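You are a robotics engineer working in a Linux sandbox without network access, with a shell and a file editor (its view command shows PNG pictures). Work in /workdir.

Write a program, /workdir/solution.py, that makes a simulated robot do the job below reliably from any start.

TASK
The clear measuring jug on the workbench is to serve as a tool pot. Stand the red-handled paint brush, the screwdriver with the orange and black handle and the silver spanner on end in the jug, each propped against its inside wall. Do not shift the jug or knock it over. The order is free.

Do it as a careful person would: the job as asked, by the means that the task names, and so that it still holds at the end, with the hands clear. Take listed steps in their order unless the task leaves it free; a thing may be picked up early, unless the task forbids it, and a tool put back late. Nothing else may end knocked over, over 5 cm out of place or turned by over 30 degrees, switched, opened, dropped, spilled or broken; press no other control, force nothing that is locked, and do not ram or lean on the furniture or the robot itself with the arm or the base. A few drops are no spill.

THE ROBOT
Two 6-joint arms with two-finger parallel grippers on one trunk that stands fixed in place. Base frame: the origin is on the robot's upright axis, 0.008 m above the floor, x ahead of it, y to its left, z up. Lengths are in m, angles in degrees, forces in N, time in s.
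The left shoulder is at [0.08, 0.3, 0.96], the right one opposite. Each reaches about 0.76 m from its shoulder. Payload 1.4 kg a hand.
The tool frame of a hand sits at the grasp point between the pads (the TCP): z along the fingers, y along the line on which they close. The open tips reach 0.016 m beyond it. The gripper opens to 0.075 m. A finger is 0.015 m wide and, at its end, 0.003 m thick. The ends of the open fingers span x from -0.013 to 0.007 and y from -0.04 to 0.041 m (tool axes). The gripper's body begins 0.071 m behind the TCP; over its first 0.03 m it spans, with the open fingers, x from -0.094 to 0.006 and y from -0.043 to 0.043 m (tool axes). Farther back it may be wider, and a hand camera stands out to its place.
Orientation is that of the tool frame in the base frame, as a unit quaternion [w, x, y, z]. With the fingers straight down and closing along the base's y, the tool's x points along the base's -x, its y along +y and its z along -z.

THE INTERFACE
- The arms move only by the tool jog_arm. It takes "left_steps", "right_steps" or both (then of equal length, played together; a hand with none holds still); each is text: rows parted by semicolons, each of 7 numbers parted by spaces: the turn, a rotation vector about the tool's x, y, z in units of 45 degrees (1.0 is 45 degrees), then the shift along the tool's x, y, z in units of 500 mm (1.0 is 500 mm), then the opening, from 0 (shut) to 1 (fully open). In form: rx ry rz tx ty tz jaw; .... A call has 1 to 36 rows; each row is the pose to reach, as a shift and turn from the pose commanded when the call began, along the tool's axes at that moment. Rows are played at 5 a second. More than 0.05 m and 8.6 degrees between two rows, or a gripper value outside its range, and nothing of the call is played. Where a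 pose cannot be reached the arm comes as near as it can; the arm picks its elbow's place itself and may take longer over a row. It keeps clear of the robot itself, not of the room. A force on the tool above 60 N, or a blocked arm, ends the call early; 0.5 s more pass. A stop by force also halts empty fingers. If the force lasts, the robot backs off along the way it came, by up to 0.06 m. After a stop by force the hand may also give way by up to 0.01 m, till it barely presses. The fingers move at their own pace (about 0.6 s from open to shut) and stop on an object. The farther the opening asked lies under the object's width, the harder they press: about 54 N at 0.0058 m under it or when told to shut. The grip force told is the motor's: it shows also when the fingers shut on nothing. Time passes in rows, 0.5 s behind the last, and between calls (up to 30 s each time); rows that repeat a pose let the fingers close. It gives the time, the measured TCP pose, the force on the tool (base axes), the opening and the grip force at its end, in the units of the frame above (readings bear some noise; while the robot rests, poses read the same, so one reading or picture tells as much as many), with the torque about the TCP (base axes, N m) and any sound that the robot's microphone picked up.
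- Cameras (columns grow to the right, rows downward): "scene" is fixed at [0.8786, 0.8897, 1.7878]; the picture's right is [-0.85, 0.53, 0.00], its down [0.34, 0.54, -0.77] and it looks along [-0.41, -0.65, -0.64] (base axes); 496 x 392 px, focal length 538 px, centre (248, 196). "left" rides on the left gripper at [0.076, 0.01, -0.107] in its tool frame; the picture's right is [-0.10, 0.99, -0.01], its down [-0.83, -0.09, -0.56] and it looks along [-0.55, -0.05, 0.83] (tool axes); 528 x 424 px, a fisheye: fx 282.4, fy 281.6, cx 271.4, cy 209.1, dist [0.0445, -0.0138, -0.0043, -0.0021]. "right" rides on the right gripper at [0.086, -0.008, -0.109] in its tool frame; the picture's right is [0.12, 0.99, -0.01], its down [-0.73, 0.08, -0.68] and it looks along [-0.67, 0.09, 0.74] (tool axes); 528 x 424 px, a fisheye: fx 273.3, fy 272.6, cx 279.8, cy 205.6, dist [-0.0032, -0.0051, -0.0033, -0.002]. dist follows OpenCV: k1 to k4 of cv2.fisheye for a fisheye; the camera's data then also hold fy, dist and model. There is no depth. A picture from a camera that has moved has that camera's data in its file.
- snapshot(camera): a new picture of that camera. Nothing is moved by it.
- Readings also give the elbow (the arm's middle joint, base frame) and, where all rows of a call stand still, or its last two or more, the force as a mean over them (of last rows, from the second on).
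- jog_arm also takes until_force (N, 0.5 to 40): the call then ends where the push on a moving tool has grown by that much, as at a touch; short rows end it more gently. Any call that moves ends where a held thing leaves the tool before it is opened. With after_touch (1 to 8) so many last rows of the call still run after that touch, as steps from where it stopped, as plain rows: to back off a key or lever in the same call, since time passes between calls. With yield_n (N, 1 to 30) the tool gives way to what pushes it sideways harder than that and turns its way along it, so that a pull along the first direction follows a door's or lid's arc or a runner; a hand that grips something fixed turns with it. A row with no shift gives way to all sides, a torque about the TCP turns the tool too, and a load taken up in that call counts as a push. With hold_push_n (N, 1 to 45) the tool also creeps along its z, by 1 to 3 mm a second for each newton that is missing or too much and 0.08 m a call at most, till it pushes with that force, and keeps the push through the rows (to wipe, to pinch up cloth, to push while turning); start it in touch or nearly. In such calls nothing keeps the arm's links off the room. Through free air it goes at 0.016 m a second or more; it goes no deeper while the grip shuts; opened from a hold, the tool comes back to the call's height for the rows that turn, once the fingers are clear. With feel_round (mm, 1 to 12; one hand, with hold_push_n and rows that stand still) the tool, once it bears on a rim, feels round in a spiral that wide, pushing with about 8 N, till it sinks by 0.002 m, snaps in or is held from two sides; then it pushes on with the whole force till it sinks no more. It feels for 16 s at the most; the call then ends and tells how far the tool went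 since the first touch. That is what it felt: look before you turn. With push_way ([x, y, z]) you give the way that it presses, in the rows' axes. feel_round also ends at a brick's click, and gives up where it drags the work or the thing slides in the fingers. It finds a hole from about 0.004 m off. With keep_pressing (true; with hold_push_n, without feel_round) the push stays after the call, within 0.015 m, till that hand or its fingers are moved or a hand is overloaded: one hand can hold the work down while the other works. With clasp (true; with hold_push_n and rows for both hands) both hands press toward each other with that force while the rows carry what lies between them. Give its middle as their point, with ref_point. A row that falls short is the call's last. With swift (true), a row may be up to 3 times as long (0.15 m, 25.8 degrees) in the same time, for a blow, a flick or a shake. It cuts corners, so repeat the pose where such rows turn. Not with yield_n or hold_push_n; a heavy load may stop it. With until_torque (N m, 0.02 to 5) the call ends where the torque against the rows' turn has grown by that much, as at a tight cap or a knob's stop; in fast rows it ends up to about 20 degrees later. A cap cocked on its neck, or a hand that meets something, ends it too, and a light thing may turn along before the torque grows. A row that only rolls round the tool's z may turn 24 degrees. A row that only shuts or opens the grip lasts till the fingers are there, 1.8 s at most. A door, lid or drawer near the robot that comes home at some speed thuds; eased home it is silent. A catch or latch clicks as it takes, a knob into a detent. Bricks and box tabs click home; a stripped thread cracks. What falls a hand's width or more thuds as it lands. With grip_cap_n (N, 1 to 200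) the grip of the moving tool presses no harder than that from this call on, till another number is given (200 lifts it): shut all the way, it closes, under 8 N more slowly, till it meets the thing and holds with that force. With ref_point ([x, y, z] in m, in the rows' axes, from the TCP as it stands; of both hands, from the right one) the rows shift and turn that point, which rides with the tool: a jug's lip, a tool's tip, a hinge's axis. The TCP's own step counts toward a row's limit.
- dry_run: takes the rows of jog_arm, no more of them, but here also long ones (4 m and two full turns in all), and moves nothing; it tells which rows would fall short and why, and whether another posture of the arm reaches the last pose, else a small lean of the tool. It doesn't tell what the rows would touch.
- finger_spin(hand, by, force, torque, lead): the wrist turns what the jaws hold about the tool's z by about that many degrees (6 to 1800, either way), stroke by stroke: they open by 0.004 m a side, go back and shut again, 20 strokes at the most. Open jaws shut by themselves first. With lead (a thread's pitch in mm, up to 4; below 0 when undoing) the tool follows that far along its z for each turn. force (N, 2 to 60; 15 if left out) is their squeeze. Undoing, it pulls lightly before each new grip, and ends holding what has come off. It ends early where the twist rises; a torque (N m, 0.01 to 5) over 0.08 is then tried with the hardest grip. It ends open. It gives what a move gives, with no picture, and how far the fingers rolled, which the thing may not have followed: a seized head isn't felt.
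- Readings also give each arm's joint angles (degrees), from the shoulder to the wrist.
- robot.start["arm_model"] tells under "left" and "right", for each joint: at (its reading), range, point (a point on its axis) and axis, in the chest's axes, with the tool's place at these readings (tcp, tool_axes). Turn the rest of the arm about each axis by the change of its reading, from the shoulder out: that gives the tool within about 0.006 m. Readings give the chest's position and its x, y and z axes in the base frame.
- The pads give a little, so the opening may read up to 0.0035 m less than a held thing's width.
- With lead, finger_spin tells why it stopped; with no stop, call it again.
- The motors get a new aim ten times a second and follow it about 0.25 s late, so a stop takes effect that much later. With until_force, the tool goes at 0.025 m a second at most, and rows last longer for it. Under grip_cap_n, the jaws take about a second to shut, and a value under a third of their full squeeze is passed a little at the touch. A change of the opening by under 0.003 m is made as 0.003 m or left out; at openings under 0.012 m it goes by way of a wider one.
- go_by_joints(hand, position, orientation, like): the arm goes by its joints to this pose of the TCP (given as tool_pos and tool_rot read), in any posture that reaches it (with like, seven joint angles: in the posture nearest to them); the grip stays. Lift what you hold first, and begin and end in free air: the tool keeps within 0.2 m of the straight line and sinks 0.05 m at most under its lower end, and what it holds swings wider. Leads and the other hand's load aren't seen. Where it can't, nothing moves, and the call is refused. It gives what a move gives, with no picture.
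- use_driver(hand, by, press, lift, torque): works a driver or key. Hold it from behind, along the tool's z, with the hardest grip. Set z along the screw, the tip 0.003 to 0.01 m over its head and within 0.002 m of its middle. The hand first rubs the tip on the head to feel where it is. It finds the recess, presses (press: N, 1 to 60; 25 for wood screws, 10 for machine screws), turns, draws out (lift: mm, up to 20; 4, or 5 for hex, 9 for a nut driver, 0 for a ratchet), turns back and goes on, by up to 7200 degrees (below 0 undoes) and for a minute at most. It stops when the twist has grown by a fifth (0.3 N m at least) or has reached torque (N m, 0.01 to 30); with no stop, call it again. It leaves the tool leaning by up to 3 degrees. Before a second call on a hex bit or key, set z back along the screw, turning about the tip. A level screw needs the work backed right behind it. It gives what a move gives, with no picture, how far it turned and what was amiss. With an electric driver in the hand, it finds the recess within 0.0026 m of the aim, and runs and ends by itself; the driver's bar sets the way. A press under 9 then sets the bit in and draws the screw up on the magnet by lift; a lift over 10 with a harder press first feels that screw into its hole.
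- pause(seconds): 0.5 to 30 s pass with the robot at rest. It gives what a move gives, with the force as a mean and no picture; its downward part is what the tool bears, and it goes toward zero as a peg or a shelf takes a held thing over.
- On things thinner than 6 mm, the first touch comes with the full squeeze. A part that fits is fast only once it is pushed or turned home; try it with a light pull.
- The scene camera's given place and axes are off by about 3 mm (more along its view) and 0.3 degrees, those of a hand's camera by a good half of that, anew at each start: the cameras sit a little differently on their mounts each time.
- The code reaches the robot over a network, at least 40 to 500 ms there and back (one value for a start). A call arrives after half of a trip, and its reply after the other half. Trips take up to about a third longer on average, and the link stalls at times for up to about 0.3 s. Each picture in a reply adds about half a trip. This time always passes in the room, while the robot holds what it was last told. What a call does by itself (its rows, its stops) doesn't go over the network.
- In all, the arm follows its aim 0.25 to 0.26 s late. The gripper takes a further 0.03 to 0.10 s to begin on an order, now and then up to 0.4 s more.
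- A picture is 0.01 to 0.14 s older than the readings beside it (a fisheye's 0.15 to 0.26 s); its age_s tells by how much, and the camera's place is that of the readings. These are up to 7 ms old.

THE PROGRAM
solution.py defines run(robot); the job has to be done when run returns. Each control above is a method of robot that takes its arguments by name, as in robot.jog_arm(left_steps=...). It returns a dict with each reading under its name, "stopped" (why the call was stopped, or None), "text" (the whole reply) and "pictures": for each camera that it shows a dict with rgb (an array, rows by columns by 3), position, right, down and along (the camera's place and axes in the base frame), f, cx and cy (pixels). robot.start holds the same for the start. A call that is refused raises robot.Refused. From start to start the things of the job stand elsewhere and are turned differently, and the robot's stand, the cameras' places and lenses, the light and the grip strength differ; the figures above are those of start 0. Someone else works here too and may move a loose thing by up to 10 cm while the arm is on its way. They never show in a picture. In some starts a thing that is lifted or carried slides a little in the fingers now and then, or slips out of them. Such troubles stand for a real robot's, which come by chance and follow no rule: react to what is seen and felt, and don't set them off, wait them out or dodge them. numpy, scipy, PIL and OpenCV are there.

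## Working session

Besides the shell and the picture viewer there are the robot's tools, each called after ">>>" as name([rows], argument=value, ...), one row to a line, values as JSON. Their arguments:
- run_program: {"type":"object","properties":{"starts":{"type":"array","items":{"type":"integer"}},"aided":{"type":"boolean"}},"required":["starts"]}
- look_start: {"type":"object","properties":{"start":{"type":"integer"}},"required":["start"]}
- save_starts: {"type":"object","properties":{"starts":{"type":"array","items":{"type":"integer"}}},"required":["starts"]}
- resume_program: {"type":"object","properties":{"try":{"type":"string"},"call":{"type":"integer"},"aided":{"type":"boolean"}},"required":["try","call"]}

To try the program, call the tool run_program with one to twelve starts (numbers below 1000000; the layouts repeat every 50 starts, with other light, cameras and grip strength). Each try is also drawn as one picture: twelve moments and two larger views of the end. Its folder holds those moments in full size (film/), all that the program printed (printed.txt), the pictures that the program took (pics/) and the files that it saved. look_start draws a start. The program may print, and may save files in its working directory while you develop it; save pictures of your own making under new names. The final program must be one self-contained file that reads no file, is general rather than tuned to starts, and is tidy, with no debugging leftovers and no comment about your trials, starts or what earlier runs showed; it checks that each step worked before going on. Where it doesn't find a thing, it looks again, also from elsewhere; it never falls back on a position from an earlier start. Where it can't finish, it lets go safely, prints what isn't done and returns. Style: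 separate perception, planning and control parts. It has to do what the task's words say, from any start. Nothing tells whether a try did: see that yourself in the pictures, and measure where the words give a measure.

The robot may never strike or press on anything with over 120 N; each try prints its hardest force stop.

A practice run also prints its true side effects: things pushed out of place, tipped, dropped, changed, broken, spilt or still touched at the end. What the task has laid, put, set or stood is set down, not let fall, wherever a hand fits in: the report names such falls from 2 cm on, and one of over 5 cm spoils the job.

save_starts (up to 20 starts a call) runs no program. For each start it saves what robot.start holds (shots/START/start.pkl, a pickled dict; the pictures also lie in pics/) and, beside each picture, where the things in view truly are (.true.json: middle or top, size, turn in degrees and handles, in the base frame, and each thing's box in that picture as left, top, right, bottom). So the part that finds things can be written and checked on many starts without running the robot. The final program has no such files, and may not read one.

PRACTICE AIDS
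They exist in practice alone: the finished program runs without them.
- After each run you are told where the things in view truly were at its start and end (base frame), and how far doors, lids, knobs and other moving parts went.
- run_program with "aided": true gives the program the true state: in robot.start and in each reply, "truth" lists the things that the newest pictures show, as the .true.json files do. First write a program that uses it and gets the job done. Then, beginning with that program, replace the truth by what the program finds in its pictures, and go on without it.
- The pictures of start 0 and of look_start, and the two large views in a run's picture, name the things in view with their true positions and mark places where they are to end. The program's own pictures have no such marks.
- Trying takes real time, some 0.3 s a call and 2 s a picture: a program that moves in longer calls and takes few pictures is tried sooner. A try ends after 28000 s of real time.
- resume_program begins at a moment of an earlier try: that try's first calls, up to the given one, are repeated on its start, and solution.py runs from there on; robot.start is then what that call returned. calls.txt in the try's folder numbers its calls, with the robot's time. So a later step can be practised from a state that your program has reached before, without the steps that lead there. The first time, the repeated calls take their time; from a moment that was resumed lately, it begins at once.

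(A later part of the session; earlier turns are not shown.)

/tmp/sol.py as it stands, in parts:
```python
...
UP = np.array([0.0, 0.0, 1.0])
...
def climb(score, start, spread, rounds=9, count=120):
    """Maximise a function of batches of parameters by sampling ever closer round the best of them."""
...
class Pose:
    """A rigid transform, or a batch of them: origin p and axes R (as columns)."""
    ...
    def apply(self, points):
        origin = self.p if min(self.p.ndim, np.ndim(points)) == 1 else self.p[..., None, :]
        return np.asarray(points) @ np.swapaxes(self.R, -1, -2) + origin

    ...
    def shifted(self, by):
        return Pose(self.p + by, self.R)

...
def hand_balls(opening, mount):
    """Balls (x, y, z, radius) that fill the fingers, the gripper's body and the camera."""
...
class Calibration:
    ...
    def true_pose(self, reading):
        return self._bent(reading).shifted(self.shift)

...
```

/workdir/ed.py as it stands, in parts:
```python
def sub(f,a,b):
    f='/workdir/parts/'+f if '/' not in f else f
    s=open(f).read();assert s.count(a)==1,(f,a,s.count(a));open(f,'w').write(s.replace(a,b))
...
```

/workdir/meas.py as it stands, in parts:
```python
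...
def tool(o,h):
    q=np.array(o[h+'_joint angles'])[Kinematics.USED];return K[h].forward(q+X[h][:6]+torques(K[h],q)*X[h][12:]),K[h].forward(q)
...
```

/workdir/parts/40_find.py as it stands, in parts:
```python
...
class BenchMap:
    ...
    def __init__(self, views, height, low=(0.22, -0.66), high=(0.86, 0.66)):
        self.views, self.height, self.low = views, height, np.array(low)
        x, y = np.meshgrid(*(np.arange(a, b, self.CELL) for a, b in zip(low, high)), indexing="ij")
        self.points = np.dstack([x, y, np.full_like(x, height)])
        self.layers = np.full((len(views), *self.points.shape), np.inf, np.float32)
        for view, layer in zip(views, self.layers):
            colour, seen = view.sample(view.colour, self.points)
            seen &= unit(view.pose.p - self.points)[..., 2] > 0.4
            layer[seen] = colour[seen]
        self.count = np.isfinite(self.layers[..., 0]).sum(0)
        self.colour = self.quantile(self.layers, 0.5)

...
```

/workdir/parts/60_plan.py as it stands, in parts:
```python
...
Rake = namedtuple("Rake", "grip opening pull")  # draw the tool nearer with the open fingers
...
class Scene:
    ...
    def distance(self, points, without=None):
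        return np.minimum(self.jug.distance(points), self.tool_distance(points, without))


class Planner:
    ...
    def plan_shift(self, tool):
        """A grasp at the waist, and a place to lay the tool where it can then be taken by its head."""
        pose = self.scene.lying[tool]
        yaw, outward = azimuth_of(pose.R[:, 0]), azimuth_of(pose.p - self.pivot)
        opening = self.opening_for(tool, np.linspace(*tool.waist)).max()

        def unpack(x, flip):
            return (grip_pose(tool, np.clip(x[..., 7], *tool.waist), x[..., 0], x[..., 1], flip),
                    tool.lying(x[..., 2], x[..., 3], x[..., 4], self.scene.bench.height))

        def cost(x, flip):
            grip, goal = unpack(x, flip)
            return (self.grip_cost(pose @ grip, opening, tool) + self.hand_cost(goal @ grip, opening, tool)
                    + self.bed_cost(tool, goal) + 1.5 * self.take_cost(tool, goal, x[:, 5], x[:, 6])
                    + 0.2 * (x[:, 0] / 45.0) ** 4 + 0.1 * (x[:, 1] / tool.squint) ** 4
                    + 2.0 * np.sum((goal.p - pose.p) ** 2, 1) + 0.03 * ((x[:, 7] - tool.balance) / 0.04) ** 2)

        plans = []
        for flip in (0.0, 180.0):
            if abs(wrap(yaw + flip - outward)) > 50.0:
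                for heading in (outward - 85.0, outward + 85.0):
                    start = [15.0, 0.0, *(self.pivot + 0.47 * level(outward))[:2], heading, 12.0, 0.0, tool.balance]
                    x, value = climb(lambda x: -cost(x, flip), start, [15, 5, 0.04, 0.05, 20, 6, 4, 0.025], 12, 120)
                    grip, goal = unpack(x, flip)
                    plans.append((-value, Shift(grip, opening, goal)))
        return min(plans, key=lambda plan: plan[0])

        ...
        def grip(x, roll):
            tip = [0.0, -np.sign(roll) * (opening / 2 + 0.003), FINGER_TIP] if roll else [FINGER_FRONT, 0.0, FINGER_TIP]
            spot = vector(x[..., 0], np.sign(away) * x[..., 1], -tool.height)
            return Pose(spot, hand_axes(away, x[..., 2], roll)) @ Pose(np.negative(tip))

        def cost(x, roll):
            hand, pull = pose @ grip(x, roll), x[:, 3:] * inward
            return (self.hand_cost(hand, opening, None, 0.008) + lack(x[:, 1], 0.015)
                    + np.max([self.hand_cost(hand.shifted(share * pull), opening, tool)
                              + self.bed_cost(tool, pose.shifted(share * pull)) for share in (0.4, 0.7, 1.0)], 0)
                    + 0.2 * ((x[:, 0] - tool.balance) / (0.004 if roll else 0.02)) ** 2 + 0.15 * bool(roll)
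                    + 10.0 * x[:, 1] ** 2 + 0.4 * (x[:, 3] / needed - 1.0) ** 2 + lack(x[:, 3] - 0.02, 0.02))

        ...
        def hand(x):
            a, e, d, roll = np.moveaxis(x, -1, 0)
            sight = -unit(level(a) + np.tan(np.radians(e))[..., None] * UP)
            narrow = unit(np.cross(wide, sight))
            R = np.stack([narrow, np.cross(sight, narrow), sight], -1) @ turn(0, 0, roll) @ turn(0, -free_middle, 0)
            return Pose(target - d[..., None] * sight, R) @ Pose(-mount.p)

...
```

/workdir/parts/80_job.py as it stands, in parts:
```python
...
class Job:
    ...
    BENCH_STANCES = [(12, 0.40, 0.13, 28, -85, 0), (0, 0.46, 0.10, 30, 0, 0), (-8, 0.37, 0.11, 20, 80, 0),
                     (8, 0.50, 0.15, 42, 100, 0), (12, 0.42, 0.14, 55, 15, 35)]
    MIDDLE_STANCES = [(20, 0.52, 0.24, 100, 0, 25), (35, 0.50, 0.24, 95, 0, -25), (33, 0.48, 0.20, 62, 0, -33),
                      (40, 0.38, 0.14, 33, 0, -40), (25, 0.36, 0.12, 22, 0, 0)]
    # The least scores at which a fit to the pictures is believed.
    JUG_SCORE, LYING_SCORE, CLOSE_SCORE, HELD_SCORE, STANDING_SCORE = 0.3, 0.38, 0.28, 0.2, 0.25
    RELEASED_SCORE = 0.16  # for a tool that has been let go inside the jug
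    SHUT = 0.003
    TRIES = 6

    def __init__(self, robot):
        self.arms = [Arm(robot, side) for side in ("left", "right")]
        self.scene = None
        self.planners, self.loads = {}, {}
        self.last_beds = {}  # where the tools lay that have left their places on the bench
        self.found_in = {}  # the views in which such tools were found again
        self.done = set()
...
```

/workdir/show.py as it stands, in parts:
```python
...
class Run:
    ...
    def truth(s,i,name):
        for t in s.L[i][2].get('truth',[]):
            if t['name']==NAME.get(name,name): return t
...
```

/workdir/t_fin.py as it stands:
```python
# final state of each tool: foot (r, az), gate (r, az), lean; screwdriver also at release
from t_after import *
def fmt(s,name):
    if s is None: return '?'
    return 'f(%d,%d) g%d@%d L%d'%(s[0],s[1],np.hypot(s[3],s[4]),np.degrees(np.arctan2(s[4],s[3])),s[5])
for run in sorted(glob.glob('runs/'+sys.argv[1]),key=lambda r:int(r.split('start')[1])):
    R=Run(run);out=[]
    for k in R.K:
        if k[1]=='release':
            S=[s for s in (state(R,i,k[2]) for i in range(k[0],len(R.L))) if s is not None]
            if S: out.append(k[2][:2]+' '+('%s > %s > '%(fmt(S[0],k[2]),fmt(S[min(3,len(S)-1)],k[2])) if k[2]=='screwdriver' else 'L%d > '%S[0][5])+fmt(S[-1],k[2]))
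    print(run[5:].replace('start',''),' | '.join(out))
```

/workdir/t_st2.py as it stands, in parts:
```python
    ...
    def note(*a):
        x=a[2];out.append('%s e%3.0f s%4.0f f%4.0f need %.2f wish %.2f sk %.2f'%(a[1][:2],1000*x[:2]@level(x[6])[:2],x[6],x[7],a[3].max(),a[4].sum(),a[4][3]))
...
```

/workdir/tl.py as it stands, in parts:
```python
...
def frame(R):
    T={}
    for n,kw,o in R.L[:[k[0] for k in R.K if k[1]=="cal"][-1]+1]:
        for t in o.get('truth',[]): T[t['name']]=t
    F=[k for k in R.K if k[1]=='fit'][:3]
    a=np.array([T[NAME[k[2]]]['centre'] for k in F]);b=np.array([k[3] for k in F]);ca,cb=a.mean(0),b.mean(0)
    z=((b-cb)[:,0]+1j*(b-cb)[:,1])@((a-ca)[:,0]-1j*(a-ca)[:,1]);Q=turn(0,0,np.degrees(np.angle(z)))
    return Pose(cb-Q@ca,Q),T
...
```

>>> run_program(starts=[105,135,121,71,77,153,88,82], aided=true)

```text
start 105: the program ran to its end; ended at 477 s after 291 calls; force stops 0; side effects: none; picture: runs/021_start105/film.png
truly, at the start (base frame, m): paint brush middle [0.54, -0.341, 0.859], turned 90.0 degrees; measuring jug middle [0.46, -0.037, 0.923], turned -142.0 degrees; cross screwdriver middle [0.459, -0.266, 0.866], turned -91.0 degrees; spanner middle [0.496, 0.136, 0.854], turned 155.0 degrees; thick screw middle [0.586, 0.238, 0.853], turned -70.0 degrees; thick screw middle [0.592, 0.331, 0.853], turned -92.0 degrees; thick screw middle [0.626, 0.176, 0.853], turned 81.0 degrees; right started screw middle [0.662, 0.423, 0.907], slid to 0.0 (shut 0.0, open 0.022); middle workbench drawer middle [0.655, 0.233, 0.71], slid to 0.0 (shut 0.0, open 0.515); middle started screw middle [0.659, 0.493, 0.907], slid to 0.0 (shut 0.0, open 0.022); left started screw middle [0.656, 0.563, 0.907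], slid to 0.0 (shut 0.0, open 0.022); bench battery charger middle [0.733, 0.117, 0.875], turned -79.0 degrees; driver chuck middle [0.757, 0.272, 1.04], turned to 0.0 degrees (shut 0.0, open 360.0); sanding block middle [0.686, 0.006, 0.865], turned -5.0 degrees; pine block middle [0.672, -0.465, 0.872], turned -123.0 degrees; dark steel offcut middle [0.813, 0.43, 0.854], turned -94.0 degrees
truly, at the end (base frame, m): paint brush middle [0.464, -0.053, 0.953], turned 41.0 degrees; measuring jug middle [0.463, -0.038, 0.923], turned -143.0 degrees; cross screwdriver middle [0.483, -0.007, 0.946], turned -169.0 degrees; spanner middle [0.437, -0.004, 0.94], turned -50.0 degrees; steel plate middle [0.673, -0.236, 0.854], turned -101.0 degrees; thick screw middle [0.586, 0.238, 0.853], turned -70.0 degrees; thick screw middle [0.626, 0.176, 0.853], turned 81.0 degrees; sanding block middle [0.686, 0.006, 0.865], turned -5.0 degrees; bench charger plug middle [0.728, -0.079, 0.857], turned -87.0 degrees
truly, parts that move: right started screw slides from 0 (shut) to 22 (open) mm: 0 at the start, 0 to 0 on the way, 0 at the end; middle workbench drawer slides from 0 (shut) to 515 (open) mm: 0 at the start, 0 to 0 on the way, 0 at the end; middle started screw slides from 0 (shut) to 22 (open) mm: 0 at the start, 0 to 0 on the way, 0 at the end; left started screw slides from 0 (shut) to 22 (open) mm: 0 at the start, 0 to 0 on the way, 0 at the end; driver chuck turns from 0 (shut) to 360 (open) degrees: 0 at the start, 0 to 0 on the way, 0 at the end; driver trigger slides from 0 (shut) to 7 (open) mm: -0 at the start, -0 to -0 on the way, -0 at the end; driver pack gauge button slides from 0 (shut) to 2 (open) mm: -0 at the start, -0 to -0 on the way, -0 at the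 end; right workbench drawer slides from 0 (shut) to 515 (open) mm: 0 at the start, 0 to 0 on the way, 0 at the end
screwdriver: the right arm was stopped (stopped in row 10 (right hand): the held thing left the tool; the commanded pose is now the measured one)
All three tools stand in the jug

start 135: the program ran to its end; ended at 382 s after 265 calls; force stops 0; side effects: none; picture: runs/021_start135/film.png
truly, at the start (base frame, m): paint brush middle [0.568, -0.183, 0.874], turned -102.0 degrees; measuring jug middle [0.541, 0.056, 0.939], turned -180.0 degrees; cross screwdriver middle [0.458, -0.138, 0.881], turned 115.0 degrees; spanner middle [0.502, 0.26, 0.87], turned -130.0 degrees; thick screw middle [0.606, 0.362, 0.869], turned -67.0 degrees; thick screw middle [0.673, 0.301, 0.869], turned -15.0 degrees; pine block middle [0.676, -0.375, 0.888], turned -82.0 degrees; thick screw middle [0.665, 0.415, 0.869], turned -37.0 degrees; steel plate middle [0.709, -0.189, 0.87], turned -40.0 degrees; driver chuck middle [0.675, 0.352, 1.056], turned to 0.0 degrees (shut 0.0, open 360.0); right started screw middle [0.643, 0.522, 0.923], slid to 0.0 (shut 0.0, open 0.022); bench battery charger middle [0.724, 0.218, 0.891], turned -78.0 degrees; sanding block middle [0.695, 0.1, 0.881], turned 4.0 degrees; right workbench drawer middle [0.678, -0.131, 0.726], slid to 0.0 (shut 0.0, open 0.515); driver battery pack middle [0.762, 0.356, 0.886], turned 93.0 degrees; middle started screw middle [0.637, 0.592, 0.923], slid to 0.0 (shut 0.0, open 0.022)
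truly, at the end (base frame, m): paint brush middle [0.548, 0.016, 0.977], turned 73.0 degrees; measuring jug middle [0.541, 0.056, 0.939], turned -180.0 degrees; cross screwdriver middle [0.578, 0.062, 0.967], turned -166.0 degrees; spanner middle [0.532, 0.087, 0.955], turned -59.0 degrees; bench charger plug middle [0.697, -0.012, 0.873], turned -87.0 degrees; steel plate middle [0.709, -0.189, 0.87], turned -40.0 degrees; driver chuck middle [0.675, 0.352, 1.056], turned to 0.0 degrees (shut 0.0, open 360.0); sanding block middle [0.695, 0.1, 0.881], turned 4.0 degrees; thick screw middle [0.606, 0.362, 0.869], turned -67.0 degrees; thick screw middle [0.673, 0.301, 0.869], turned -15.0 degrees; pine block middle [0.676, -0.375, 0.888], turned -82.0 degrees; bench battery charger middle [0.724, 0.218, 0.891], turned -78.0 degrees; driver trigger middle [0.743, 0.355, 1.012], slid to -0.0 (shut 0.0, open 0.007); sponge middle [0.836, -0.035, 0.882]
truly, parts that move: driver chuck turns from 0 (shut) to 360 (open) degrees: 0 at the start, 0 to 0 on the way, 0 at the end; right started screw slides from 0 (shut) to 22 (open) mm: 0 at the start, 0 to 0 on the way, 0 at the end; right workbench drawer slides from 0 (shut) to 515 (open) mm: 0 at the start, 0 to 0 on the way, 0 at the end; middle started screw slides from 0 (shut) to 22 (open) mm: 0 at the start, 0 to 0 on the way, 0 at the end; driver trigger slides from 0 (shut) to 7 (open) mm: -0 at the start, -0 to -0 on the way, -0 at the end; left started screw slides from 0 (shut) to 22 (open) mm: 0 at the start, 0 to 0 on the way, 0 at the end; driver pack gauge button slides from 0 (shut) to 2 (open) mm: -0 at the start, -0 to -0 on the way, -0 at the end; bench grinder switch turns from -7 (shut) to 7 (open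) degrees: -7 at the start, -7 to -7 on the way, -7 at the end
All three tools stand in the jug

start 121: the program ran to its end; ended at 1330 s after 986 calls; force stops 0; side effects: none; picture: runs/021_start121/film.png
truly, at the start (base frame, m): paint brush middle [0.664, -0.179, 0.864], turned -82.0 degrees; measuring jug middle [0.536, 0.122, 0.928], turned -122.0 degrees; cross screwdriver middle [0.537, -0.232, 0.871], turned -42.0 degrees; spanner middle [0.656, 0.284, 0.86], turned -78.0 degrees; thick screw middle [0.681, 0.399, 0.859], turned 3.0 degrees; thick screw middle [0.698, 0.463, 0.859], turned -33.0 degrees; thick screw middle [0.739, 0.355, 0.859], turned 66.0 degrees; middle workbench drawer middle [0.729, 0.383, 0.716], slid to 0.0 (shut 0.0, open 0.515); pine block middle [0.779, -0.318, 0.878], turned -82.0 degrees; sanding block middle [0.774, 0.15, 0.871], turned 2.0 degrees; bench battery charger middle [0.807, 0.267, 0.881], turned -80.0 degrees; right started screw middle [0.737, 0.574, 0.913], slid to 0.0 (shut 0.0, open 0.022); steel plate middle [0.757, -0.059, 0.86], turned -64.0 degrees; bench charger plug middle [0.783, 0.088, 0.863], turned -86.0 degrees; driver chuck middle [0.777, 0.456, 1.046], turned to 0.0 degrees (shut 0.0, open 360.0); right workbench drawer middle [0.748, -0.08, 0.716], slid to 0.0 (shut 0.0, open 0.515)
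truly, at the end (base frame, m): paint brush middle [0.511, 0.117, 0.965], turned 30.0 degrees; measuring jug middle [0.535, 0.124, 0.928], turned -122.0 degrees; cross screwdriver middle [0.549, 0.129, 0.946], turned 106.0 degrees; spanner middle [0.593, 0.281, 0.86], turned -97.0 degrees; steel plate middle [0.757, -0.059, 0.86], turned -64.0 degrees; thick screw middle [0.681, 0.399, 0.859], turned 3.0 degrees; bench charger plug middle [0.783, 0.088, 0.863], turned -86.0 degrees; sanding block middle [0.774, 0.15, 0.871], turned 2.0 degrees
truly, parts that move: middle workbench drawer slides from 0 (shut) to 515 (open) mm: 0 at the start, 0 to 0 on the way, 0 at the end; right started screw slides from 0 (shut) to 22 (open) mm: 0 at the start, 0 to 0 on the way, 0 at the end; driver chuck turns from 0 (shut) to 360 (open) degrees: 0 at the start, 0 to 0 on the way, 0 at the end; right workbench drawer slides from 0 (shut) to 515 (open) mm: 0 at the start, 0 to 0 on the way, 0 at the end; driver trigger slides from 0 (shut) to 7 (open) mm: -0 at the start, -0 to -0 on the way, -0 at the end; driver pack gauge button slides from 0 (shut) to 2 (open) mm: -0 at the start, -0 to -0 on the way, -0 at the end; bench grinder switch turns from -7 (shut) to 7 (open) degrees: -7 at the start, -7 to -7 on the way, -7 at the end; bench grinder wheels turns from 0 (shut) to 180 (open) degrees: 0 at the start, 0 to 0 on the way, 0 at the end
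spanner: it could not be taken up
spanner: it could not be taken up
spanner: it could not be taken up
spanner: it could not be taken up
spanner: the fingers missed it
spanner: the left arm was stopped (stopped in row 10 (left hand): the held thing left the tool; the commanded pose is now the measured one)
Not standing in the jug: spanner

start 71: the program ran to its end; ended at 741 s after 563 calls; force stops 0; side effects: none; picture: runs/021_start71/film.png
truly, at the start (base frame, m): paint brush middle [0.664, -0.179, 0.864], turned -82.0 degrees; measuring jug middle [0.536, 0.122, 0.928], turned -122.0 degrees; cross screwdriver middle [0.537, -0.232, 0.871], turned -42.0 degrees; spanner middle [0.656, 0.284, 0.86], turned -78.0 degrees; thick screw middle [0.681, 0.399, 0.859], turned 3.0 degrees; thick screw middle [0.739, 0.355, 0.859], turned 66.0 degrees; middle workbench drawer middle [0.729, 0.383, 0.716], slid to 0.0 (shut 0.0, open 0.515); pine block middle [0.779, -0.318, 0.878], turned -82.0 degrees; sanding block middle [0.774, 0.15, 0.871], turned 2.0 degrees; bench battery charger middle [0.807, 0.267, 0.881], turned -80.0 degrees; steel plate middle [0.757, -0.059, 0.86], turned -64.0 degrees; right started screw middle [0.737, 0.574, 0.913], slid to 0.0 (shut 0.0, open 0.022); bench charger plug middle [0.783, 0.083, 0.863], turned -84.0 degrees; driver chuck middle [0.777, 0.456, 1.046], turned to 0.0 degrees (shut 0.0, open 360.0); right workbench drawer middle [0.748, -0.08, 0.716], slid to 0.0 (shut 0.0, open 0.515)
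truly, at the end (base frame, m): paint brush middle [0.536, 0.115, 0.957], turned 67.0 degrees; measuring jug middle [0.536, 0.125, 0.928], turned -121.0 degrees; cross screwdriver middle [0.555, 0.136, 0.949], turned 126.0 degrees; spanner middle [0.506, 0.154, 0.945], turned -38.0 degrees; steel plate middle [0.757, -0.059, 0.86], turned -64.0 degrees; thick screw middle [0.681, 0.399, 0.859], turned 3.0 degrees; bench charger plug middle [0.783, 0.083, 0.863], turned -84.0 degrees; sanding block middle [0.774, 0.15, 0.871], turned 2.0 degrees
truly, parts that move: middle workbench drawer slides from 0 (shut) to 515 (open) mm: 0 at the start, 0 to 0 on the way, 0 at the end; right started screw slides from 0 (shut) to 22 (open) mm: 0 at the start, 0 to 0 on the way, 0 at the end; driver chuck turns from 0 (shut) to 360 (open) degrees: 0 at the start, 0 to 0 on the way, 0 at the end; right workbench drawer slides from 0 (shut) to 515 (open) mm: 0 at the start, 0 to 0 on the way, 0 at the end; driver trigger slides from 0 (shut) to 7 (open) mm: -0 at the start, -0 to -0 on the way, -0 at the end; driver pack gauge button slides from 0 (shut) to 2 (open) mm: -0 at the start, -0 to -0 on the way, -0 at the end; bench grinder switch turns from -7 (shut) to 7 (open) degrees: -7 at the start, -7 to -7 on the way, -7 at the end; bench grinder wheels turns from 0 (shut) to 180 (open) degrees: 0 at the start, 0 to 0 on the way, 0 at the end
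spanner: it could not be taken up
spanner: it could not be taken up
All three tools stand in the jug

start 77: the program ran to its end; ended at 445 s after 318 calls; force stops 0; side effects: none; picture: runs/021_start77/film.png
truly, at the start (base frame, m): paint brush middle [0.639, -0.272, 0.862], turned 83.0 degrees; measuring jug middle [0.624, 0.001, 0.926], turned 176.0 degrees; cross screwdriver middle [0.551, -0.187, 0.869], turned 57.0 degrees; spanner middle [0.639, 0.23, 0.857], turned -113.0 degrees; thick screw middle [0.747, 0.365, 0.857], turned -26.0 degrees; pine block middle [0.742, -0.384, 0.875], turned -103.0 degrees; thick screw middle [0.747, 0.208, 0.857], turned 25.0 degrees; right workbench drawer middle [0.732, -0.186, 0.713], slid to 0.0 (shut 0.0, open 0.515); steel plate middle [0.775, -0.156, 0.857], turned -106.0 degrees; middle workbench drawer middle [0.781, 0.275, 0.713], slid to 0.0 (shut 0.0, open 0.515); thick screw middle [0.829, 0.281, 0.857], turned -50.0 degrees
truly, at the end (base frame, m): paint brush middle [0.633, -0.035, 0.961], turned 73.0 degrees; measuring jug middle [0.624, 0.001, 0.926], turned 177.0 degrees; cross screwdriver middle [0.646, 0.003, 0.946], turned 176.0 degrees; spanner middle [0.615, 0.036, 0.943], turned -73.0 degrees; steel plate middle [0.775, -0.156, 0.857], turned -106.0 degrees; bench charger plug middle [0.781, -0.025, 0.86], turned -97.0 degrees; thick screw middle [0.747, 0.208, 0.857], turned 25.0 degrees; pine block middle [0.742, -0.384, 0.875], turned -103.0 degrees; sanding block middle [0.792, 0.038, 0.868], turned -6.0 degrees; bench battery charger middle [0.841, 0.148, 0.878], turned -88.0 degrees; sponge middle [0.913, -0.125, 0.87]; wire brush middle [0.863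, -0.334, 0.874], turned -92.0 degrees
truly, parts that move: right workbench drawer slides from 0 (shut) to 515 (open) mm: 0 at the start, 0 to 0 on the way, 0 at the end; middle workbench drawer slides from 0 (shut) to 515 (open) mm: 0 at the start, 0 to 0 on the way, 0 at the end; driver chuck turns from 0 (shut) to 360 (open) degrees: 0 at the start, 0 to 0 on the way, 0 at the end; right started screw slides from 0 (shut) to 22 (open) mm: 0 at the start, 0 to 0 on the way, 0 at the end; driver trigger slides from 0 (shut) to 7 (open) mm: -0 at the start, -0 to -0 on the way, -0 at the end; middle started screw slides from 0 (shut) to 22 (open) mm: 0 at the start, 0 to 0 on the way, 0 at the end; driver pack gauge button slides from 0 (shut) to 2 (open) mm: -0 at the start, -0 to -0 on the way, -0 at the end; bench grinder switch turns from -7 (shut) to 7 (open) degrees: -7 at the start, -7 to -7 on the way, -7 at the end
All three tools stand in the jug

start 153: the program ran to its end; ended at 409 s after 283 calls; force stops 0; side effects: none; picture: runs/021_start153/film.png
truly, at the start (base frame, m): paint brush middle [0.683, -0.218, 0.86], turned 93.0 degrees; measuring jug middle [0.641, 0.039, 0.924], turned -45.0 degrees; cross screwdriver middle [0.543, -0.182, 0.867], turned 43.0 degrees; spanner middle [0.559, 0.238, 0.855], turned -43.0 degrees; thick screw middle [0.724, 0.269, 0.855], turned -9.0 degrees; thick screw middle [0.763, 0.294, 0.855], turned -56.0 degrees; thick screw middle [0.811, 0.3, 0.855], turned -19.0 degrees; right workbench drawer middle [0.768, -0.194, 0.711], slid to 0.0 (shut 0.0, open 0.515); steel plate middle [0.805, -0.185, 0.855], turned -79.0 degrees; pine block middle [0.814, -0.404, 0.873], turned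 -93.0 degrees; middle workbench drawer middle [0.791, 0.269, 0.711], slid to 0.0 (shut 0.0, open 0.515)
truly, at the end (base frame, m): paint brush middle [0.611, 0.019, 0.961], turned 55.0 degrees; measuring jug middle [0.641, 0.04, 0.924], turned -45.0 degrees; cross screwdriver middle [0.639, 0.053, 0.946], turned 148.0 degrees; spanner middle [0.589, 0.07, 0.941], turned -42.0 degrees; steel plate middle [0.805, -0.185, 0.855], turned -79.0 degrees; thick screw middle [0.724, 0.269, 0.855], turned -9.0 degrees; bench charger plug middle [0.835, -0.049, 0.858], turned -93.0 degrees; sanding block middle [0.815, 0.032, 0.866], turned -3.0 degrees; thick screw middle [0.763, 0.294, 0.855], turned -56.0 degrees
truly, parts that move: right workbench drawer slides from 0 (shut) to 515 (open) mm: 0 at the start, 0 to 0 on the way, 0 at the end; middle workbench drawer slides from 0 (shut) to 515 (open) mm: 0 at the start, 0 to 0 on the way, 0 at the end; driver chuck turns from 0 (shut) to 360 (open) degrees: 0 at the start, 0 to 0 on the way, 0 at the end; right started screw slides from 0 (shut) to 22 (open) mm: 0 at the start, 0 to 0 on the way, 0 at the end; driver trigger slides from 0 (shut) to 7 (open) mm: -0 at the start, -0 to -0 on the way, -0 at the end; middle started screw slides from 0 (shut) to 22 (open) mm: 0 at the start, 0 to 0 on the way, 0 at the end; driver pack gauge button slides from 0 (shut) to 2 (open) mm: -0 at the start, -0 to -0 on the way, -0 at the end; bench grinder switch turns from -7 (shut) to 7 (open) degrees: -7 at the start, -7 to -7 on the way, -7 at the end
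All three tools stand in the jug

start 88: the program ran to its end; ended at 360 s after 262 calls; force stops 0; side effects: none; picture: runs/021_start88/film.png
truly, at the start (base frame, m): paint brush middle [0.5, -0.239, 0.868], turned 82.0 degrees; measuring jug middle [0.47, 0.069, 0.932], turned 153.0 degrees; cross screwdriver middle [0.398, -0.177, 0.875], turned -115.0 degrees; spanner middle [0.515, 0.249, 0.864], turned 63.0 degrees; thick screw middle [0.615, 0.337, 0.863], turned -34.0 degrees; pine block middle [0.65, -0.366, 0.882], turned -90.0 degrees; thick screw middle [0.682, 0.248, 0.863], turned 33.0 degrees; steel plate middle [0.649, -0.151, 0.864], turned -83.0 degrees; thick screw middle [0.686, 0.359, 0.863], turned -70.0 degrees; right workbench drawer middle [0.63, -0.17, 0.72], slid to 0.0 (shut 0.0, open 0.515); middle workbench drawer middle [0.672, 0.292, 0.72], slid to 0.0 (shut 0.0, open 0.515); right started screw middle [0.704, 0.48, 0.916], slid to 0.0 (shut 0.0, open 0.022); wire brush middle [0.758, -0.308, 0.88], turned -97.0 degrees; driver chuck middle [0.719, 0.299, 1.05], turned to 0.0 degrees (shut 0.0, open 360.0); bench battery charger middle [0.734, 0.166, 0.885], turned -87.0 degrees; sanding block middle [0.671, 0.064, 0.875], turned -19.0 degrees
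truly, at the end (base frame, m): paint brush middle [0.475, 0.022, 0.971], turned 72.0 degrees; measuring jug middle [0.47, 0.069, 0.932], turned 153.0 degrees; cross screwdriver middle [0.506, 0.068, 0.962], turned -166.0 degrees; spanner middle [0.458, 0.096, 0.949], turned -55.0 degrees; steel plate middle [0.649, -0.151, 0.864], turned -83.0 degrees; bench charger plug middle [0.664, 0.0, 0.867], turned -102.0 degrees; sanding block middle [0.671, 0.064, 0.875], turned -19.0 degrees; thick screw middle [0.615, 0.337, 0.863], turned -34.0 degrees; pine block middle [0.65, -0.366, 0.882], turned -90.0 degrees; driver chuck middle [0.719, 0.299, 1.05], turned to 0.0 degrees (shut 0.0, open 360.0)
truly, parts that move: right workbench drawer slides from 0 (shut) to 515 (open) mm: 0 at the start, 0 to 0 on the way, 0 at the end; middle workbench drawer slides from 0 (shut) to 515 (open) mm: 0 at the start, 0 to 0 on the way, 0 at the end; right started screw slides from 0 (shut) to 22 (open) mm: 0 at the start, 0 to 0 on the way, 0 at the end; driver chuck turns from 0 (shut) to 360 (open) degrees: 0 at the start, 0 to 0 on the way, 0 at the end; driver trigger slides from 0 (shut) to 7 (open) mm: -0 at the start, -0 to -0 on the way, -0 at the end; middle started screw slides from 0 (shut) to 22 (open) mm: 0 at the start, 0 to 0 on the way, 0 at the end; driver pack gauge button slides from 0 (shut) to 2 (open) mm: -0 at the start, -0 to -0 on the way, -0 at the end; bench grinder switch turns from -7 (shut) to 7 (open) degrees: -7 at the start, -7 to -7 on the way, -7 at the end
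paint brush: the right arm was stopped (stopped in row 8 (right hand): the held thing left the tool; the commanded pose is now the measured one)
All three tools stand in the jug

start 82: the program ran to its end; ended at 375 s after 233 calls; force stops 0; side effects: none; picture: runs/021_start82/film.png
truly, at the start (base frame, m): paint brush middle [0.512, -0.212, 0.877], turned -62.0 degrees; measuring jug middle [0.428, 0.017, 0.941], turned -157.0 degrees; cross screwdriver middle [0.405, -0.269, 0.884], turned -60.0 degrees; spanner middle [0.41, 0.203, 0.872], turned -170.0 degrees; steel plate middle [0.647, -0.18, 0.872], turned -79.0 degrees; thick screw middle [0.525, 0.293, 0.871], turned -47.0 degrees; pine block middle [0.66, -0.388, 0.89], turned -122.0 degrees; right workbench drawer middle [0.627, -0.19, 0.728], slid to 0.0 (shut 0.0, open 0.515); thick screw middle [0.534, 0.237, 0.871], turned -24.0 degrees; thick screw middle [0.607, 0.341, 0.871], turned -83.0 degrees; bench charger plug middle [0.625, -0.003, 0.875], turned -92.0 degrees
truly, at the end (base frame, m): paint brush middle [0.437, -0.02, 0.98], turned 78.0 degrees; measuring jug middle [0.427, 0.017, 0.941], turned -157.0 degrees; cross screwdriver middle [0.446, 0.031, 0.96], turned -168.0 degrees; spanner middle [0.415, 0.052, 0.957], turned -45.0 degrees; thick screw middle [0.534, 0.237, 0.871], turned -24.0 degrees; thick screw middle [0.525, 0.293, 0.871], turned -47.0 degrees; bench charger plug middle [0.625, -0.003, 0.875], turned -92.0 degrees; steel plate middle [0.647, -0.18, 0.872], turned -79.0 degrees; sanding block middle [0.624, 0.046, 0.883], turned -4.0 degrees
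truly, parts that move: right workbench drawer slides from 0 (shut) to 515 (open) mm: 0 at the start, 0 to 0 on the way, 0 at the end; driver chuck turns from 0 (shut) to 360 (open) degrees: 0 at the start, 0 to 0 on the way, 0 at the end; driver trigger slides from 0 (shut) to 7 (open) mm: -0 at the start, -0 to -0 on the way, -0 at the end; middle workbench drawer slides from 0 (shut) to 515 (open) mm: 0 at the start, 0 to 0 on the way, 0 at the end; right started screw slides from 0 (shut) to 22 (open) mm: 0 at the start, 0 to 0 on the way, 0 at the end; middle started screw slides from 0 (shut) to 22 (open) mm: 0 at the start, 0 to 0 on the way, 0 at the end; left started screw slides from 0 (shut) to 22 (open) mm: 0 at the start, 0 to 0 on the way, 0 at the end; driver pack gauge button slides from 0 (shut) to 2 (open) mm: -0 at the start, -0 to -0 on the way, -0 at the end
All three tools stand in the jug
```

```bash
cd /workdir && cat > t_rk2.py <<'E'
from tl import *
R=Run(glob.glob('runs/'+sys.argv[1])[0]);F,T=frame(R)
a,b=int(sys.argv[2]),int(sys.argv[3])
for i in range(a,b):
    n,kw,o=R.L[i]
    if n=='jog_arm' and 'left_steps' in kw:
        w,*xyz=o['left_tool_rot'];h=R.C['left'].true_pose(Pose(o['left_tool_pos'],Rotation.from_quat([*xyz,w]).as_matrix()))
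        g=o['left_grip_width'];tips=h.apply([[.007,s*g/2,.016] for s in(-1,1)])-R.z*UP
        t=R.truth(i,'spanner')
        print(i,(1000*tips).round().astype(int).tolist(),'z',h.R[:,2].round(2),o['left_ft_force'],t and ((1000*F.apply(t['centre'])[:2]).round(),t['yaw']))
E
python tl.py '021_start121' 'find sp' | cut -c1-60 | head -12; python tl.py '021_start71' 'find sp' | cut -c1-60 | head -30 | awk '{printf "%s %s %s %s | ",$1,$4,$5,$7}'; echo; python t_rk2.py 021_start121 190 250
```

```text
== runs/021_start121
48 find spanner [0.6526 0.284 0.8591] -78.8 [0.76 0.6 0.14 0
98 release screwdriver foot over floor -7, centre err [ 6. -
100 JUG [-1.  3.  0.] tilt 0
204 release paint brush foot over floor -5, centre err [ 0. 
231 find spanner [0.6216 0.2761 0.8591] -81.6 [ 0.77 0.62 0.
251 find spanner [0.6211 0.2763 0.8591] -81.9 [ 0.74 0.61 -0
269 find spanner [0.621 0.2762 0.8591] -82.0 [ 0.73 0.59 0.1
290 find spanner [0.6203 0.2761 0.8591] -82.4 [ 0.73 0.59 -0
309 find spanner [0.6202 0.2771 0.8591] -81.9 [ 0.71 0.59 -0
327 find spanner [0.6193 0.2771 0.8591] -82.6 [ 0.73 0.59 -0
351 find spanner [0.6191 0.276 0.8591] -83.1 [ 0.74 0.58 0.2
==    | 48 [0.6546 0.283 -78.8 | 101 foot over -7, | 183 brush foot floor | 184 3. 0.] 0 | 207 [0.6263 0.2754 -80.7 | 226 [0.6261 0.2746 -81.0 | 244 [0.6261 0.2758 -80.4 | 263 [0.6251 0.2753 -81.4 | 281 [0.6237 0.2748 -82.6 | 300 [0.6217 0.275 -83.5 | 320 [0.6212 0.2757 -83.4 | 341 [0.6189 0.2762 -85.5 | 364 [0.6174 0.2769 -85.5 | 383 [0.6163 0.2754 -86.1 | 404 [0.6176 0.2755 -85.6 | 424 [0.6161 0.2759 -86.3 | 450 [0.6182 0.2759 -86.1 | 468 [0.6154 0.2765 -86.1 | 488 [0.5974 0.2762 -86.4 | 557 foot over -4, | 
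212 [[683, 253, 66], [670, 322, 66]] z [ 0.64  0.12 -0.76] [2.0, 0.0, 1.6] (array([652., 285.]), -78.0)
214 [[694, 255, 26], [682, 324, 26]] z [ 0.63  0.11 -0.77] [-9.3, 0.2, -1.4] (array([652., 285.]), -78.0)
215 [[698, 255, 21], [686, 325, 21]] z [ 0.64  0.11 -0.76] [2.2, -1.0, 1.1] (array([652., 285.]), -78.0)
216 [[697, 256, 6], [684, 325, 6]] z [ 0.64  0.11 -0.76] [3.6, -0.5, 1.5] (array([652., 285.]), -78.0)
217 [[696, 256, 7], [684, 326, 7]] z [ 0.64  0.11 -0.76] [6.8, -2.1, 0.9] (array([652., 285.]), -78.0)
218 [[696, 256, 9], [684, 325, 9]] z [ 0.63  0.11 -0.77] [-7.8, 0.2, -0.4] (array([652., 285.]), -78.0)
219 [[697, 256, 7], [685, 325, 7]] z [ 0.64  0.11 -0.76] [2.4, -0.2, 1.3] (array([652., 285.]), -78.0)
220 [[697, 256, 5], [685, 326, 6]] z [ 0.64  0.11 -0.76] [3.4, -1.8, 1.2] (array([652., 285.]), -78.0)
221 [[696, 257, -1], [684, 326, -1]] z [ 0.63  0.11 -0.77] [-2.2, 0.3, 1.1] (array([652., 285.]), -78.0)
222 [[697, 257, -2], [685, 326, -2]] z [ 0.64  0.11 -0.76] [3.4, -0.7, 0.6] (array([652., 285.]), -78.0)
223 [[697, 257, -3], [685, 326, -3]] z [ 0.64  0.11 -0.76] [1.8, 0.4, 3.4] (array([652., 285.]), -78.0)
224 [[697, 257, -3], [685, 326, -3]] z [ 0.64  0.11 -0.76] [9.0, -0.7, 5.9] (array([652., 285.]), -78.0)
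225 [[697, 257, -3], [685, 326, -3]] z [ 0.64  0.11 -0.76] [-1.9, -1.0, 0.5] (array([652., 285.]), -78.0)
226 [[640, 248, 6], [629, 318, 6]] z [ 0.64  0.11 -0.76] [-5.4, 0.5, -0.4] (array([619., 279.]), -80.0)
227 [[638, 249, 54], [626, 318, 54]] z [ 0.63  0.11 -0.77] [-1.3, -0.4, -2.9] (array([619., 279.]), -80.0)
228 [[544, 275, 156], [545, 278, 156]] z [ 0.44 -0.04 -0.89] [-2.4, -0.1, -3.2] (array([619., 279.]), -80.0)
230 [[470, 273, 175], [471, 276, 175]] z [ 0.32 -0.03 -0.95] [5.5, -0.5, 2.7] (array([619., 279.]), -80.0)
233 [[656, 249, 65], [646, 319, 65]] z [ 0.58  0.08 -0.81] [-9.3, 1.5, -1.7] (array([619., 279.]), -80.0)
235 [[671, 248, 29], [661, 317, 28]] z [ 0.58  0.08 -0.81] [-8.6, 1.2, -0.6] (array([619., 279.]), -80.0)
236 [[670, 248, 15], [660, 318, 15]] z [ 0.57  0.08 -0.82] [3.1, 0.5, 0.4] (array([619., 279.]), -80.0)
237 [[673, 248, 13], [662, 318, 13]] z [ 0.58  0.09 -0.81] [9.0, 0.3, 1.7] (array([619., 279.]), -80.0)
238 [[671, 248, 11], [661, 318, 11]] z [ 0.58  0.09 -0.81] [-4.0, 1.2, 0.7] (array([619., 279.]), -80.0)
239 [[673, 248, 10], [663, 318, 10]] z [ 0.58  0.09 -0.81] [0.3, -0.4, 2.6] (array([619., 279.]), -80.0)
240 [[672, 249, 4], [661, 318, 4]] z [ 0.58  0.09 -0.81] [2.2, 1.0, 0.5] (array([619., 279.]), -80.0)
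241 [[672, 249, 2], [662, 318, 2]] z [ 0.58  0.09 -0.81] [-2.6, 0.9, 1.8] (array([619., 279.]), -80.0)
242 [[671, 248, -3], [661, 318, -3]] z [ 0.57  0.09 -0.81] [-3.0, 0.3, 1.9] (array([619., 279.]), -80.0)
243 [[671, 248, -3], [661, 317, -3]] z [ 0.58  0.09 -0.81] [5.2, 0.6, 4.1] (array([619., 279.]), -80.0)
244 [[671, 248, -3], [661, 318, -3]] z [ 0.58  0.09 -0.81] [5.8, 0.2, 5.0] (array([619., 279.]), -80.0)
245 [[671, 248, -3], [661, 317, -3]] z [ 0.58  0.09 -0.81] [4.5, 0.6, 4.6] (array([619., 279.]), -80.0)
246 [[638, 244, 3], [628, 314, 3]] z [ 0.57  0.09 -0.81] [-10.1, 0.4, -2.1] (array([619., 279.]), -80.0)
247 [[636, 246, 53], [626, 315, 54]] z [ 0.56  0.09 -0.82] [-1.8, 0.1, -2.1] (array([619., 279.]), -80.0)
248 [[539, 272, 156], [540, 275, 156]] z [ 0.41 -0.04 -0.91] [3.0, -0.9, -0.9] (array([619., 279.]), -80.0)
```

```bash
cd /workdir && python - <<'E'
from ed import *
f='parts/60_plan.py'
sub(f,'''        plans = []
        for roll in (0.0, -90.0, 90.0):
            x, value = climb(lambda x: -cost(x, roll), [tool.balance, 0.04, 35.0, needed], [0.005, 0.01, 10.0, 0.03])
            plans.append((-value, Rake(grip(x, roll), opening, (x[3] + 0.008) * inward)))
''','''        def run_up(hand):
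            """How far the fingers go before they meet the tool."""
            ways, balls = np.arange(0.0, 0.06, 0.002), hand_balls(opening, self.calibration.mount)
            gaps = tool.distance(pose, hand.shifted(np.outer(ways, inward)).apply(balls[:, :3])) - balls[:, 3]
            return ways[np.maximum(gaps.min(1), 0.0).argmin()]

        plans = []
        for roll in (0.0, -90.0, 90.0):
            x, value = climb(lambda x: -cost(x, roll), [tool.balance, 0.04, 35.0, needed], [0.005, 0.01, 10.0, 0.03])
            plans.append((-value, Rake(grip(x, roll), opening, (x[3] + run_up(pose @ grip(x, roll))) * inward)))
            note("rake", roll, x.round(3), round(value, 2), run_up(pose @ grip(x, roll)))
''')
sub('parts/40_find.py','self.views, self.height, self.low = views, height, np.array(low)','self.low = np.array(low)')
E
grep -n "chart.height\|self.height" parts/40_find.py; ./build.sh; python tl.py '021_start121' 'SETBACK|find sp|plan left|sight|touch' | tail -34 | cut -c1-120; cat t_rake.py
```

```text
219:        self.height, self.low = height, chart.low
241:        above = np.maximum(points[..., 2] - self.height - self.CLUTTER_HEIGHT, 0.0)
1736 solution.py
884 plan left Take 2.75
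884 plan left Shift 0.93
884 plan left Rake 0.48
886 sight spanner 0.76 [-1.4 -0.9] 0.2
899 touch [ 4.5 4.2 1.5 -1.8 -2.4 -2.5] off [-0.2 0.1 3.2]
905 find spanner [0.611 0.2763 0.8591] -86.3 [ 0.73 0.58 0.02 0. 0.08 0.08 0.29 0.23 -0.04 -0.04]
906 plan left Take 2.69
906 plan left Shift 0.91
906 plan left Rake 0.5
908 sight spanner 0.67 [-5.5 -0. ] 1.2
910 sight spanner 0.63 [3.1 1.5] 0.2
922 touch [9.1 8.6 3. 2.6 1.9 1.9] off [ 0.2 3. -1.7]
923 sight spanner 0.62 [ 4.3 -0.1] 0.1
926 SETBACK spanner the fingers missed it
930 find spanner [0.6268 0.278 0.8591] -87.0 [0.77 0.6 0.1 0.13 0.04 0.08 0.27 0.23 0.67 0.56]
931 plan left Take 6.25
931 plan left Shift 2.46
931 plan left Rake 0.24
933 sight spanner 0.78 [-0. -0.2] 0.1
942 touch [ 5. 1.3 -2.3 -2.6 -2.8] off [1.6 0.4 2.1]
948 find spanner [0.6184 0.2776 0.8591] -88.9 [ 0.74 0.57 0.28 0.23 0.09 0.12 -0.04 0.02 -0.04 -0.04]
949 plan left Take 5.16
949 plan left Shift 1.73
949 plan left Rake 0.35
951 sight spanner 0.78 [0. 0.1] 0.6
963 touch [11.1 8.9 8.2 4.3 -2. -2.6 -2.3] off [-0.6 0.6 3.2]
969 find spanner [0.5968 0.2764 0.8591] -89.5 [ 0.77 0.59 -0. -0.01 0.28 0.24 0.11 0.13 -0.01 -0.02]
970 plan left Take 1.72
970 plan left Shift 0.38
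972 sight spanner 0.77 [ 0.3 -0.4] 0.2
974 sight spanner 0.67 [-0.5 0.2] 0.1
981 touch [4.9 1.6 1.7 1.4] off [ 1.5 -0.2 -1.8]
982 sight spanner 0.59 [-3. 0.] 0.5
985 SETBACK spanner the left arm was stopped (stopped in row 10 (left hand): the held thing left the tool; the commanded
from t_plan import *
for r in ('runs/006_start3','runs/006_start21'):
    s=survey(r);sc=scene_of(s);del sc.lying[SCREWDRIVER];tool=BRUSH;pl=Planner(s.C['right'],sc);pose=sc.lying[tool]
    c,p=pl.plan_rake(tool);h=pose@p.grip;q,sp=pl.kinematics.solve(h)
    print(r,pose.p,pl.pivot,c,'grip',p.grip.p,'tilt',np.degrees(np.arccos(-h.R[2,2])),p.pull,'q',q,sp,pl.kinematics.low,pl.kinematics.high)
    for sh in (0,.4,.7,1):
        hand=h.shifted(sh*p.pull);ce,ra=pl.body(pl.kinematics.inverse(hand),p.opening);B=sc.bench
        print(sh,pl.strain(hand),np.min(sc.distance(ce,tool if sh else None)-ra),np.min((ce[:,2]-ra)[ra>.01])-B.height,np.min(ce[:,2]-ra)-B.height,np.min(B.room(ce)-ra),pl.bed_cost(tool,pose.shifted(sh*p.pull)))
    for tilt in range(0,70,5):
        for rr in np.arange(.4,.8,.002):
            h=Pose([*(pl.pivot[:2]+[rr,0]),s.z+FINGER_FRONT*np.sin(np.radians(tilt))],hand_axes(0,tilt,0))@Pose([0,0,-FINGER_TIP])
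            if pl.kinematics.solve(h)[1]<.008: print(tilt,round(rr,3),pl.kinematics.inverse(h).round(),end=' | ');break
    print()
```

```bash
cd /workdir && sed -i 's/TRIES = 6/TRIES = 9/' parts/80_job.py && ./build.sh; OMP_NUM_THREADS=1 python t_fin.py '021*'; python ends.py '021_start[17][025713]*'; python tl.py '021_start1[02][15]' 'stand ' | cut -c1-200;  python tl.py '021_start71' 'stand ' | cut -c1-200
```

```text
1736 solution.py
021_71 sc f(-2,-3) g32@-19 L14 > f(-5,0) g38@-7 L18 > f(-17,39) g37@-39 L29 | pa L14 > f(13,28) g48@-110 L29 | sp L12 > f(-19,3) g55@152 L15
021_77 sc f(-1,0) g31@-5 L13 > f(-56,0) g48@0 L38 > f(-54,6) g48@0 L38 | pa L12 > f(7,0) g48@-100 L20 | sp L0 > f(-18,18) g54@119 L12
021_82 sc f(-4,4) g34@10 L15 > f(-54,-4) g47@21 L37 > f(-53,-6) g47@22 L36 | pa L10 > f(2,-20) g49@-94 L12 | sp L12 > f(-9,14) g53@131 L15
021_88 sc f(-7,-5) g34@8 L17 > f(-9,-4) g39@13 L19 > f(-9,-4) g39@13 L19 | pa L12 > f(1,-13) g50@-101 L15 | sp L12 > f(-11,15) g56@125 L15
021_105 sc f(6,-3) g37@7 L13 > f(-53,-11) g47@34 L36 > f(-45,14) g48@35 L32 | pa L15 > f(29,11) g46@-125 L28 | sp L0 > f(-25,11) g57@142 L12
021_121 sc f(4,2) g35@-12 L13 > f(-6,37) g37@-68 L27 > f(-6,38) g36@-67 L27 | pa L16 > f(0,0) g48@-149 L19
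021_135 sc f(-6,-2) g35@8 L17 > f(-19,-4) g44@15 L25 > f(-19,-5) g44@14 L25 | pa L11 > f(1,-13) g50@-101 L15 | sp L15 > f(-11,12) g53@125 L15
021_153 sc f(1,2) g33@-28 L13 > f(-38,30) g36@-20 L31 > f(-38,30) g36@-20 L31 | pa L15 > f(0,-2) g49@-123 L19 | sp L0 > f(-28,8) g58@151 L12
== runs/021_start105
115 stand screwdriver [ -0.001 -0. 0.015 -0.008 0.002 -0.001 4.924 -116.839] [0. 0. 0. 0. 0. 0. 0. 0.] [0. 0. 0. 0. 0. 0. 0. 0.]
140 release screwdriver foot over floor -6, centre err [3. 4. 3.]
169 stand paint brush [ -0.006 -0.004 -0.014 -0.014 -0.029 -0.051 -139.769 -141.884] [0. 0.01 0. 0. 0. 0.18 0. 0. ] [0.01 0.37 0. 0. 0. 0.18 0. 0. ]
196 release paint brush foot over floor -4, centre err [ 1. -1.  3.]
251 stand spanner [ -0.018 0.002 -0.027 0.016 0.159 0.341 152.187 141.672] [0. 0.07 0. 0. 0.14 0. 0. 0. ] [0.13 0.19 0.04 0. 0.04 0.1 0. 0.02]
254 stand spanner [ -0.019 0.004 -0.024 0.016 0.051 0.102 145.586 129.457] [0. 0.03 0. 0. 0.22 0.05 0. 0. ] [0.1 0.27 0.04 0.01 0. 0.07 0. 0.05]
281 JUG [ 2. -1.  0.] tilt 0
285 release spanner foot over floor 0, centre err [12. -7.  5.]
== runs/021_start121
68 stand screwdriver [ -0.001 -0. -0.017 -0.018 -0.002 -0.109 -4.821 -124.882] [0. 0. 0. 0. 0. 0. 0. 0.] [0. 0. 0. 0. 0. 0.01 0. 0. ]
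71 stand screwdriver [ -0. 0.001 0.002 0.001 -0.128 -0.11 -21.457 -134.906] [0. 0. 0. 0. 0. 0. 0. 0.] [0. 0. 0. 0. 0.01 0.05 0. 0. ]
98 release screwdriver foot over floor -7, centre err [ 6. -0.  6.]
100 JUG [-1.  3.  0.] tilt 0
170 stand paint brush [ -0.009 -0.005 -0.028 -0.008 -0.03 -0.13 -144.168 -163.458] [0. 0.14 0. 0. 0. 0. 0. 0. ] [0.09 0.05 0.02 0. 0.01 0.21 0. 0.07]
204 release paint brush foot over floor -5, centre err [ 0. -2.  3.]
== runs/021_start71
66 stand screwdriver [ -0.001 0.001 -0.009 -0.002 -0.106 -0.057 -11.68 -129.133] [0. 0. 0. 0. 0. 0. 0. 0.] [0. 0. 0. 0. 0. 0.02 0. 0. ]
69 stand screwdriver [ -0.001 0.001 -0.007 0.01 -0.15 -0.084 -21.013 -140.067] [0. 0. 0. 0. 0. 0. 0. 0.] [0. 0. 0. 0. 0.01 0.05 0. 0. ]
101 release screwdriver foot over floor -7, centre err [ 6. -0.  2.]
149 stand paint brush [ -0.004 -0.009 -0.011 -0.018 -0.005 0.006 -112.964 -120.381] [0. 0.01 0. 0. 0. 0. 0. 0. ] [0.02 0.01 0.02 0. 0. 0.04 0. 0.01]
152 stand paint brush [ -0.004 -0.01 -0.011 -0.02 -0.023 -0.052 -110.763 -117.918] [0. 0.01 0. 0. 0. 0. 0. 0. ] [0.03 0.01 0.02 0. 0. 0.03 0. 0.01]
183 release paint brush foot over floor -4, centre err [ 5. -2.  3.]
184 JUG [0. 3. 0.] tilt 0
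532 stand spanner [ -0.024 0.008 -0.028 0.017 0.063 -0.09 150.772 149.214] [0. 0.06 0.01 0. 0.08 0. 0. 0. ] [0.02 0.18 0.24 0. 0. 0.09 0. 0. ]
557 release spanner foot over floor -4, centre err [ 4. -3.  0.]
```

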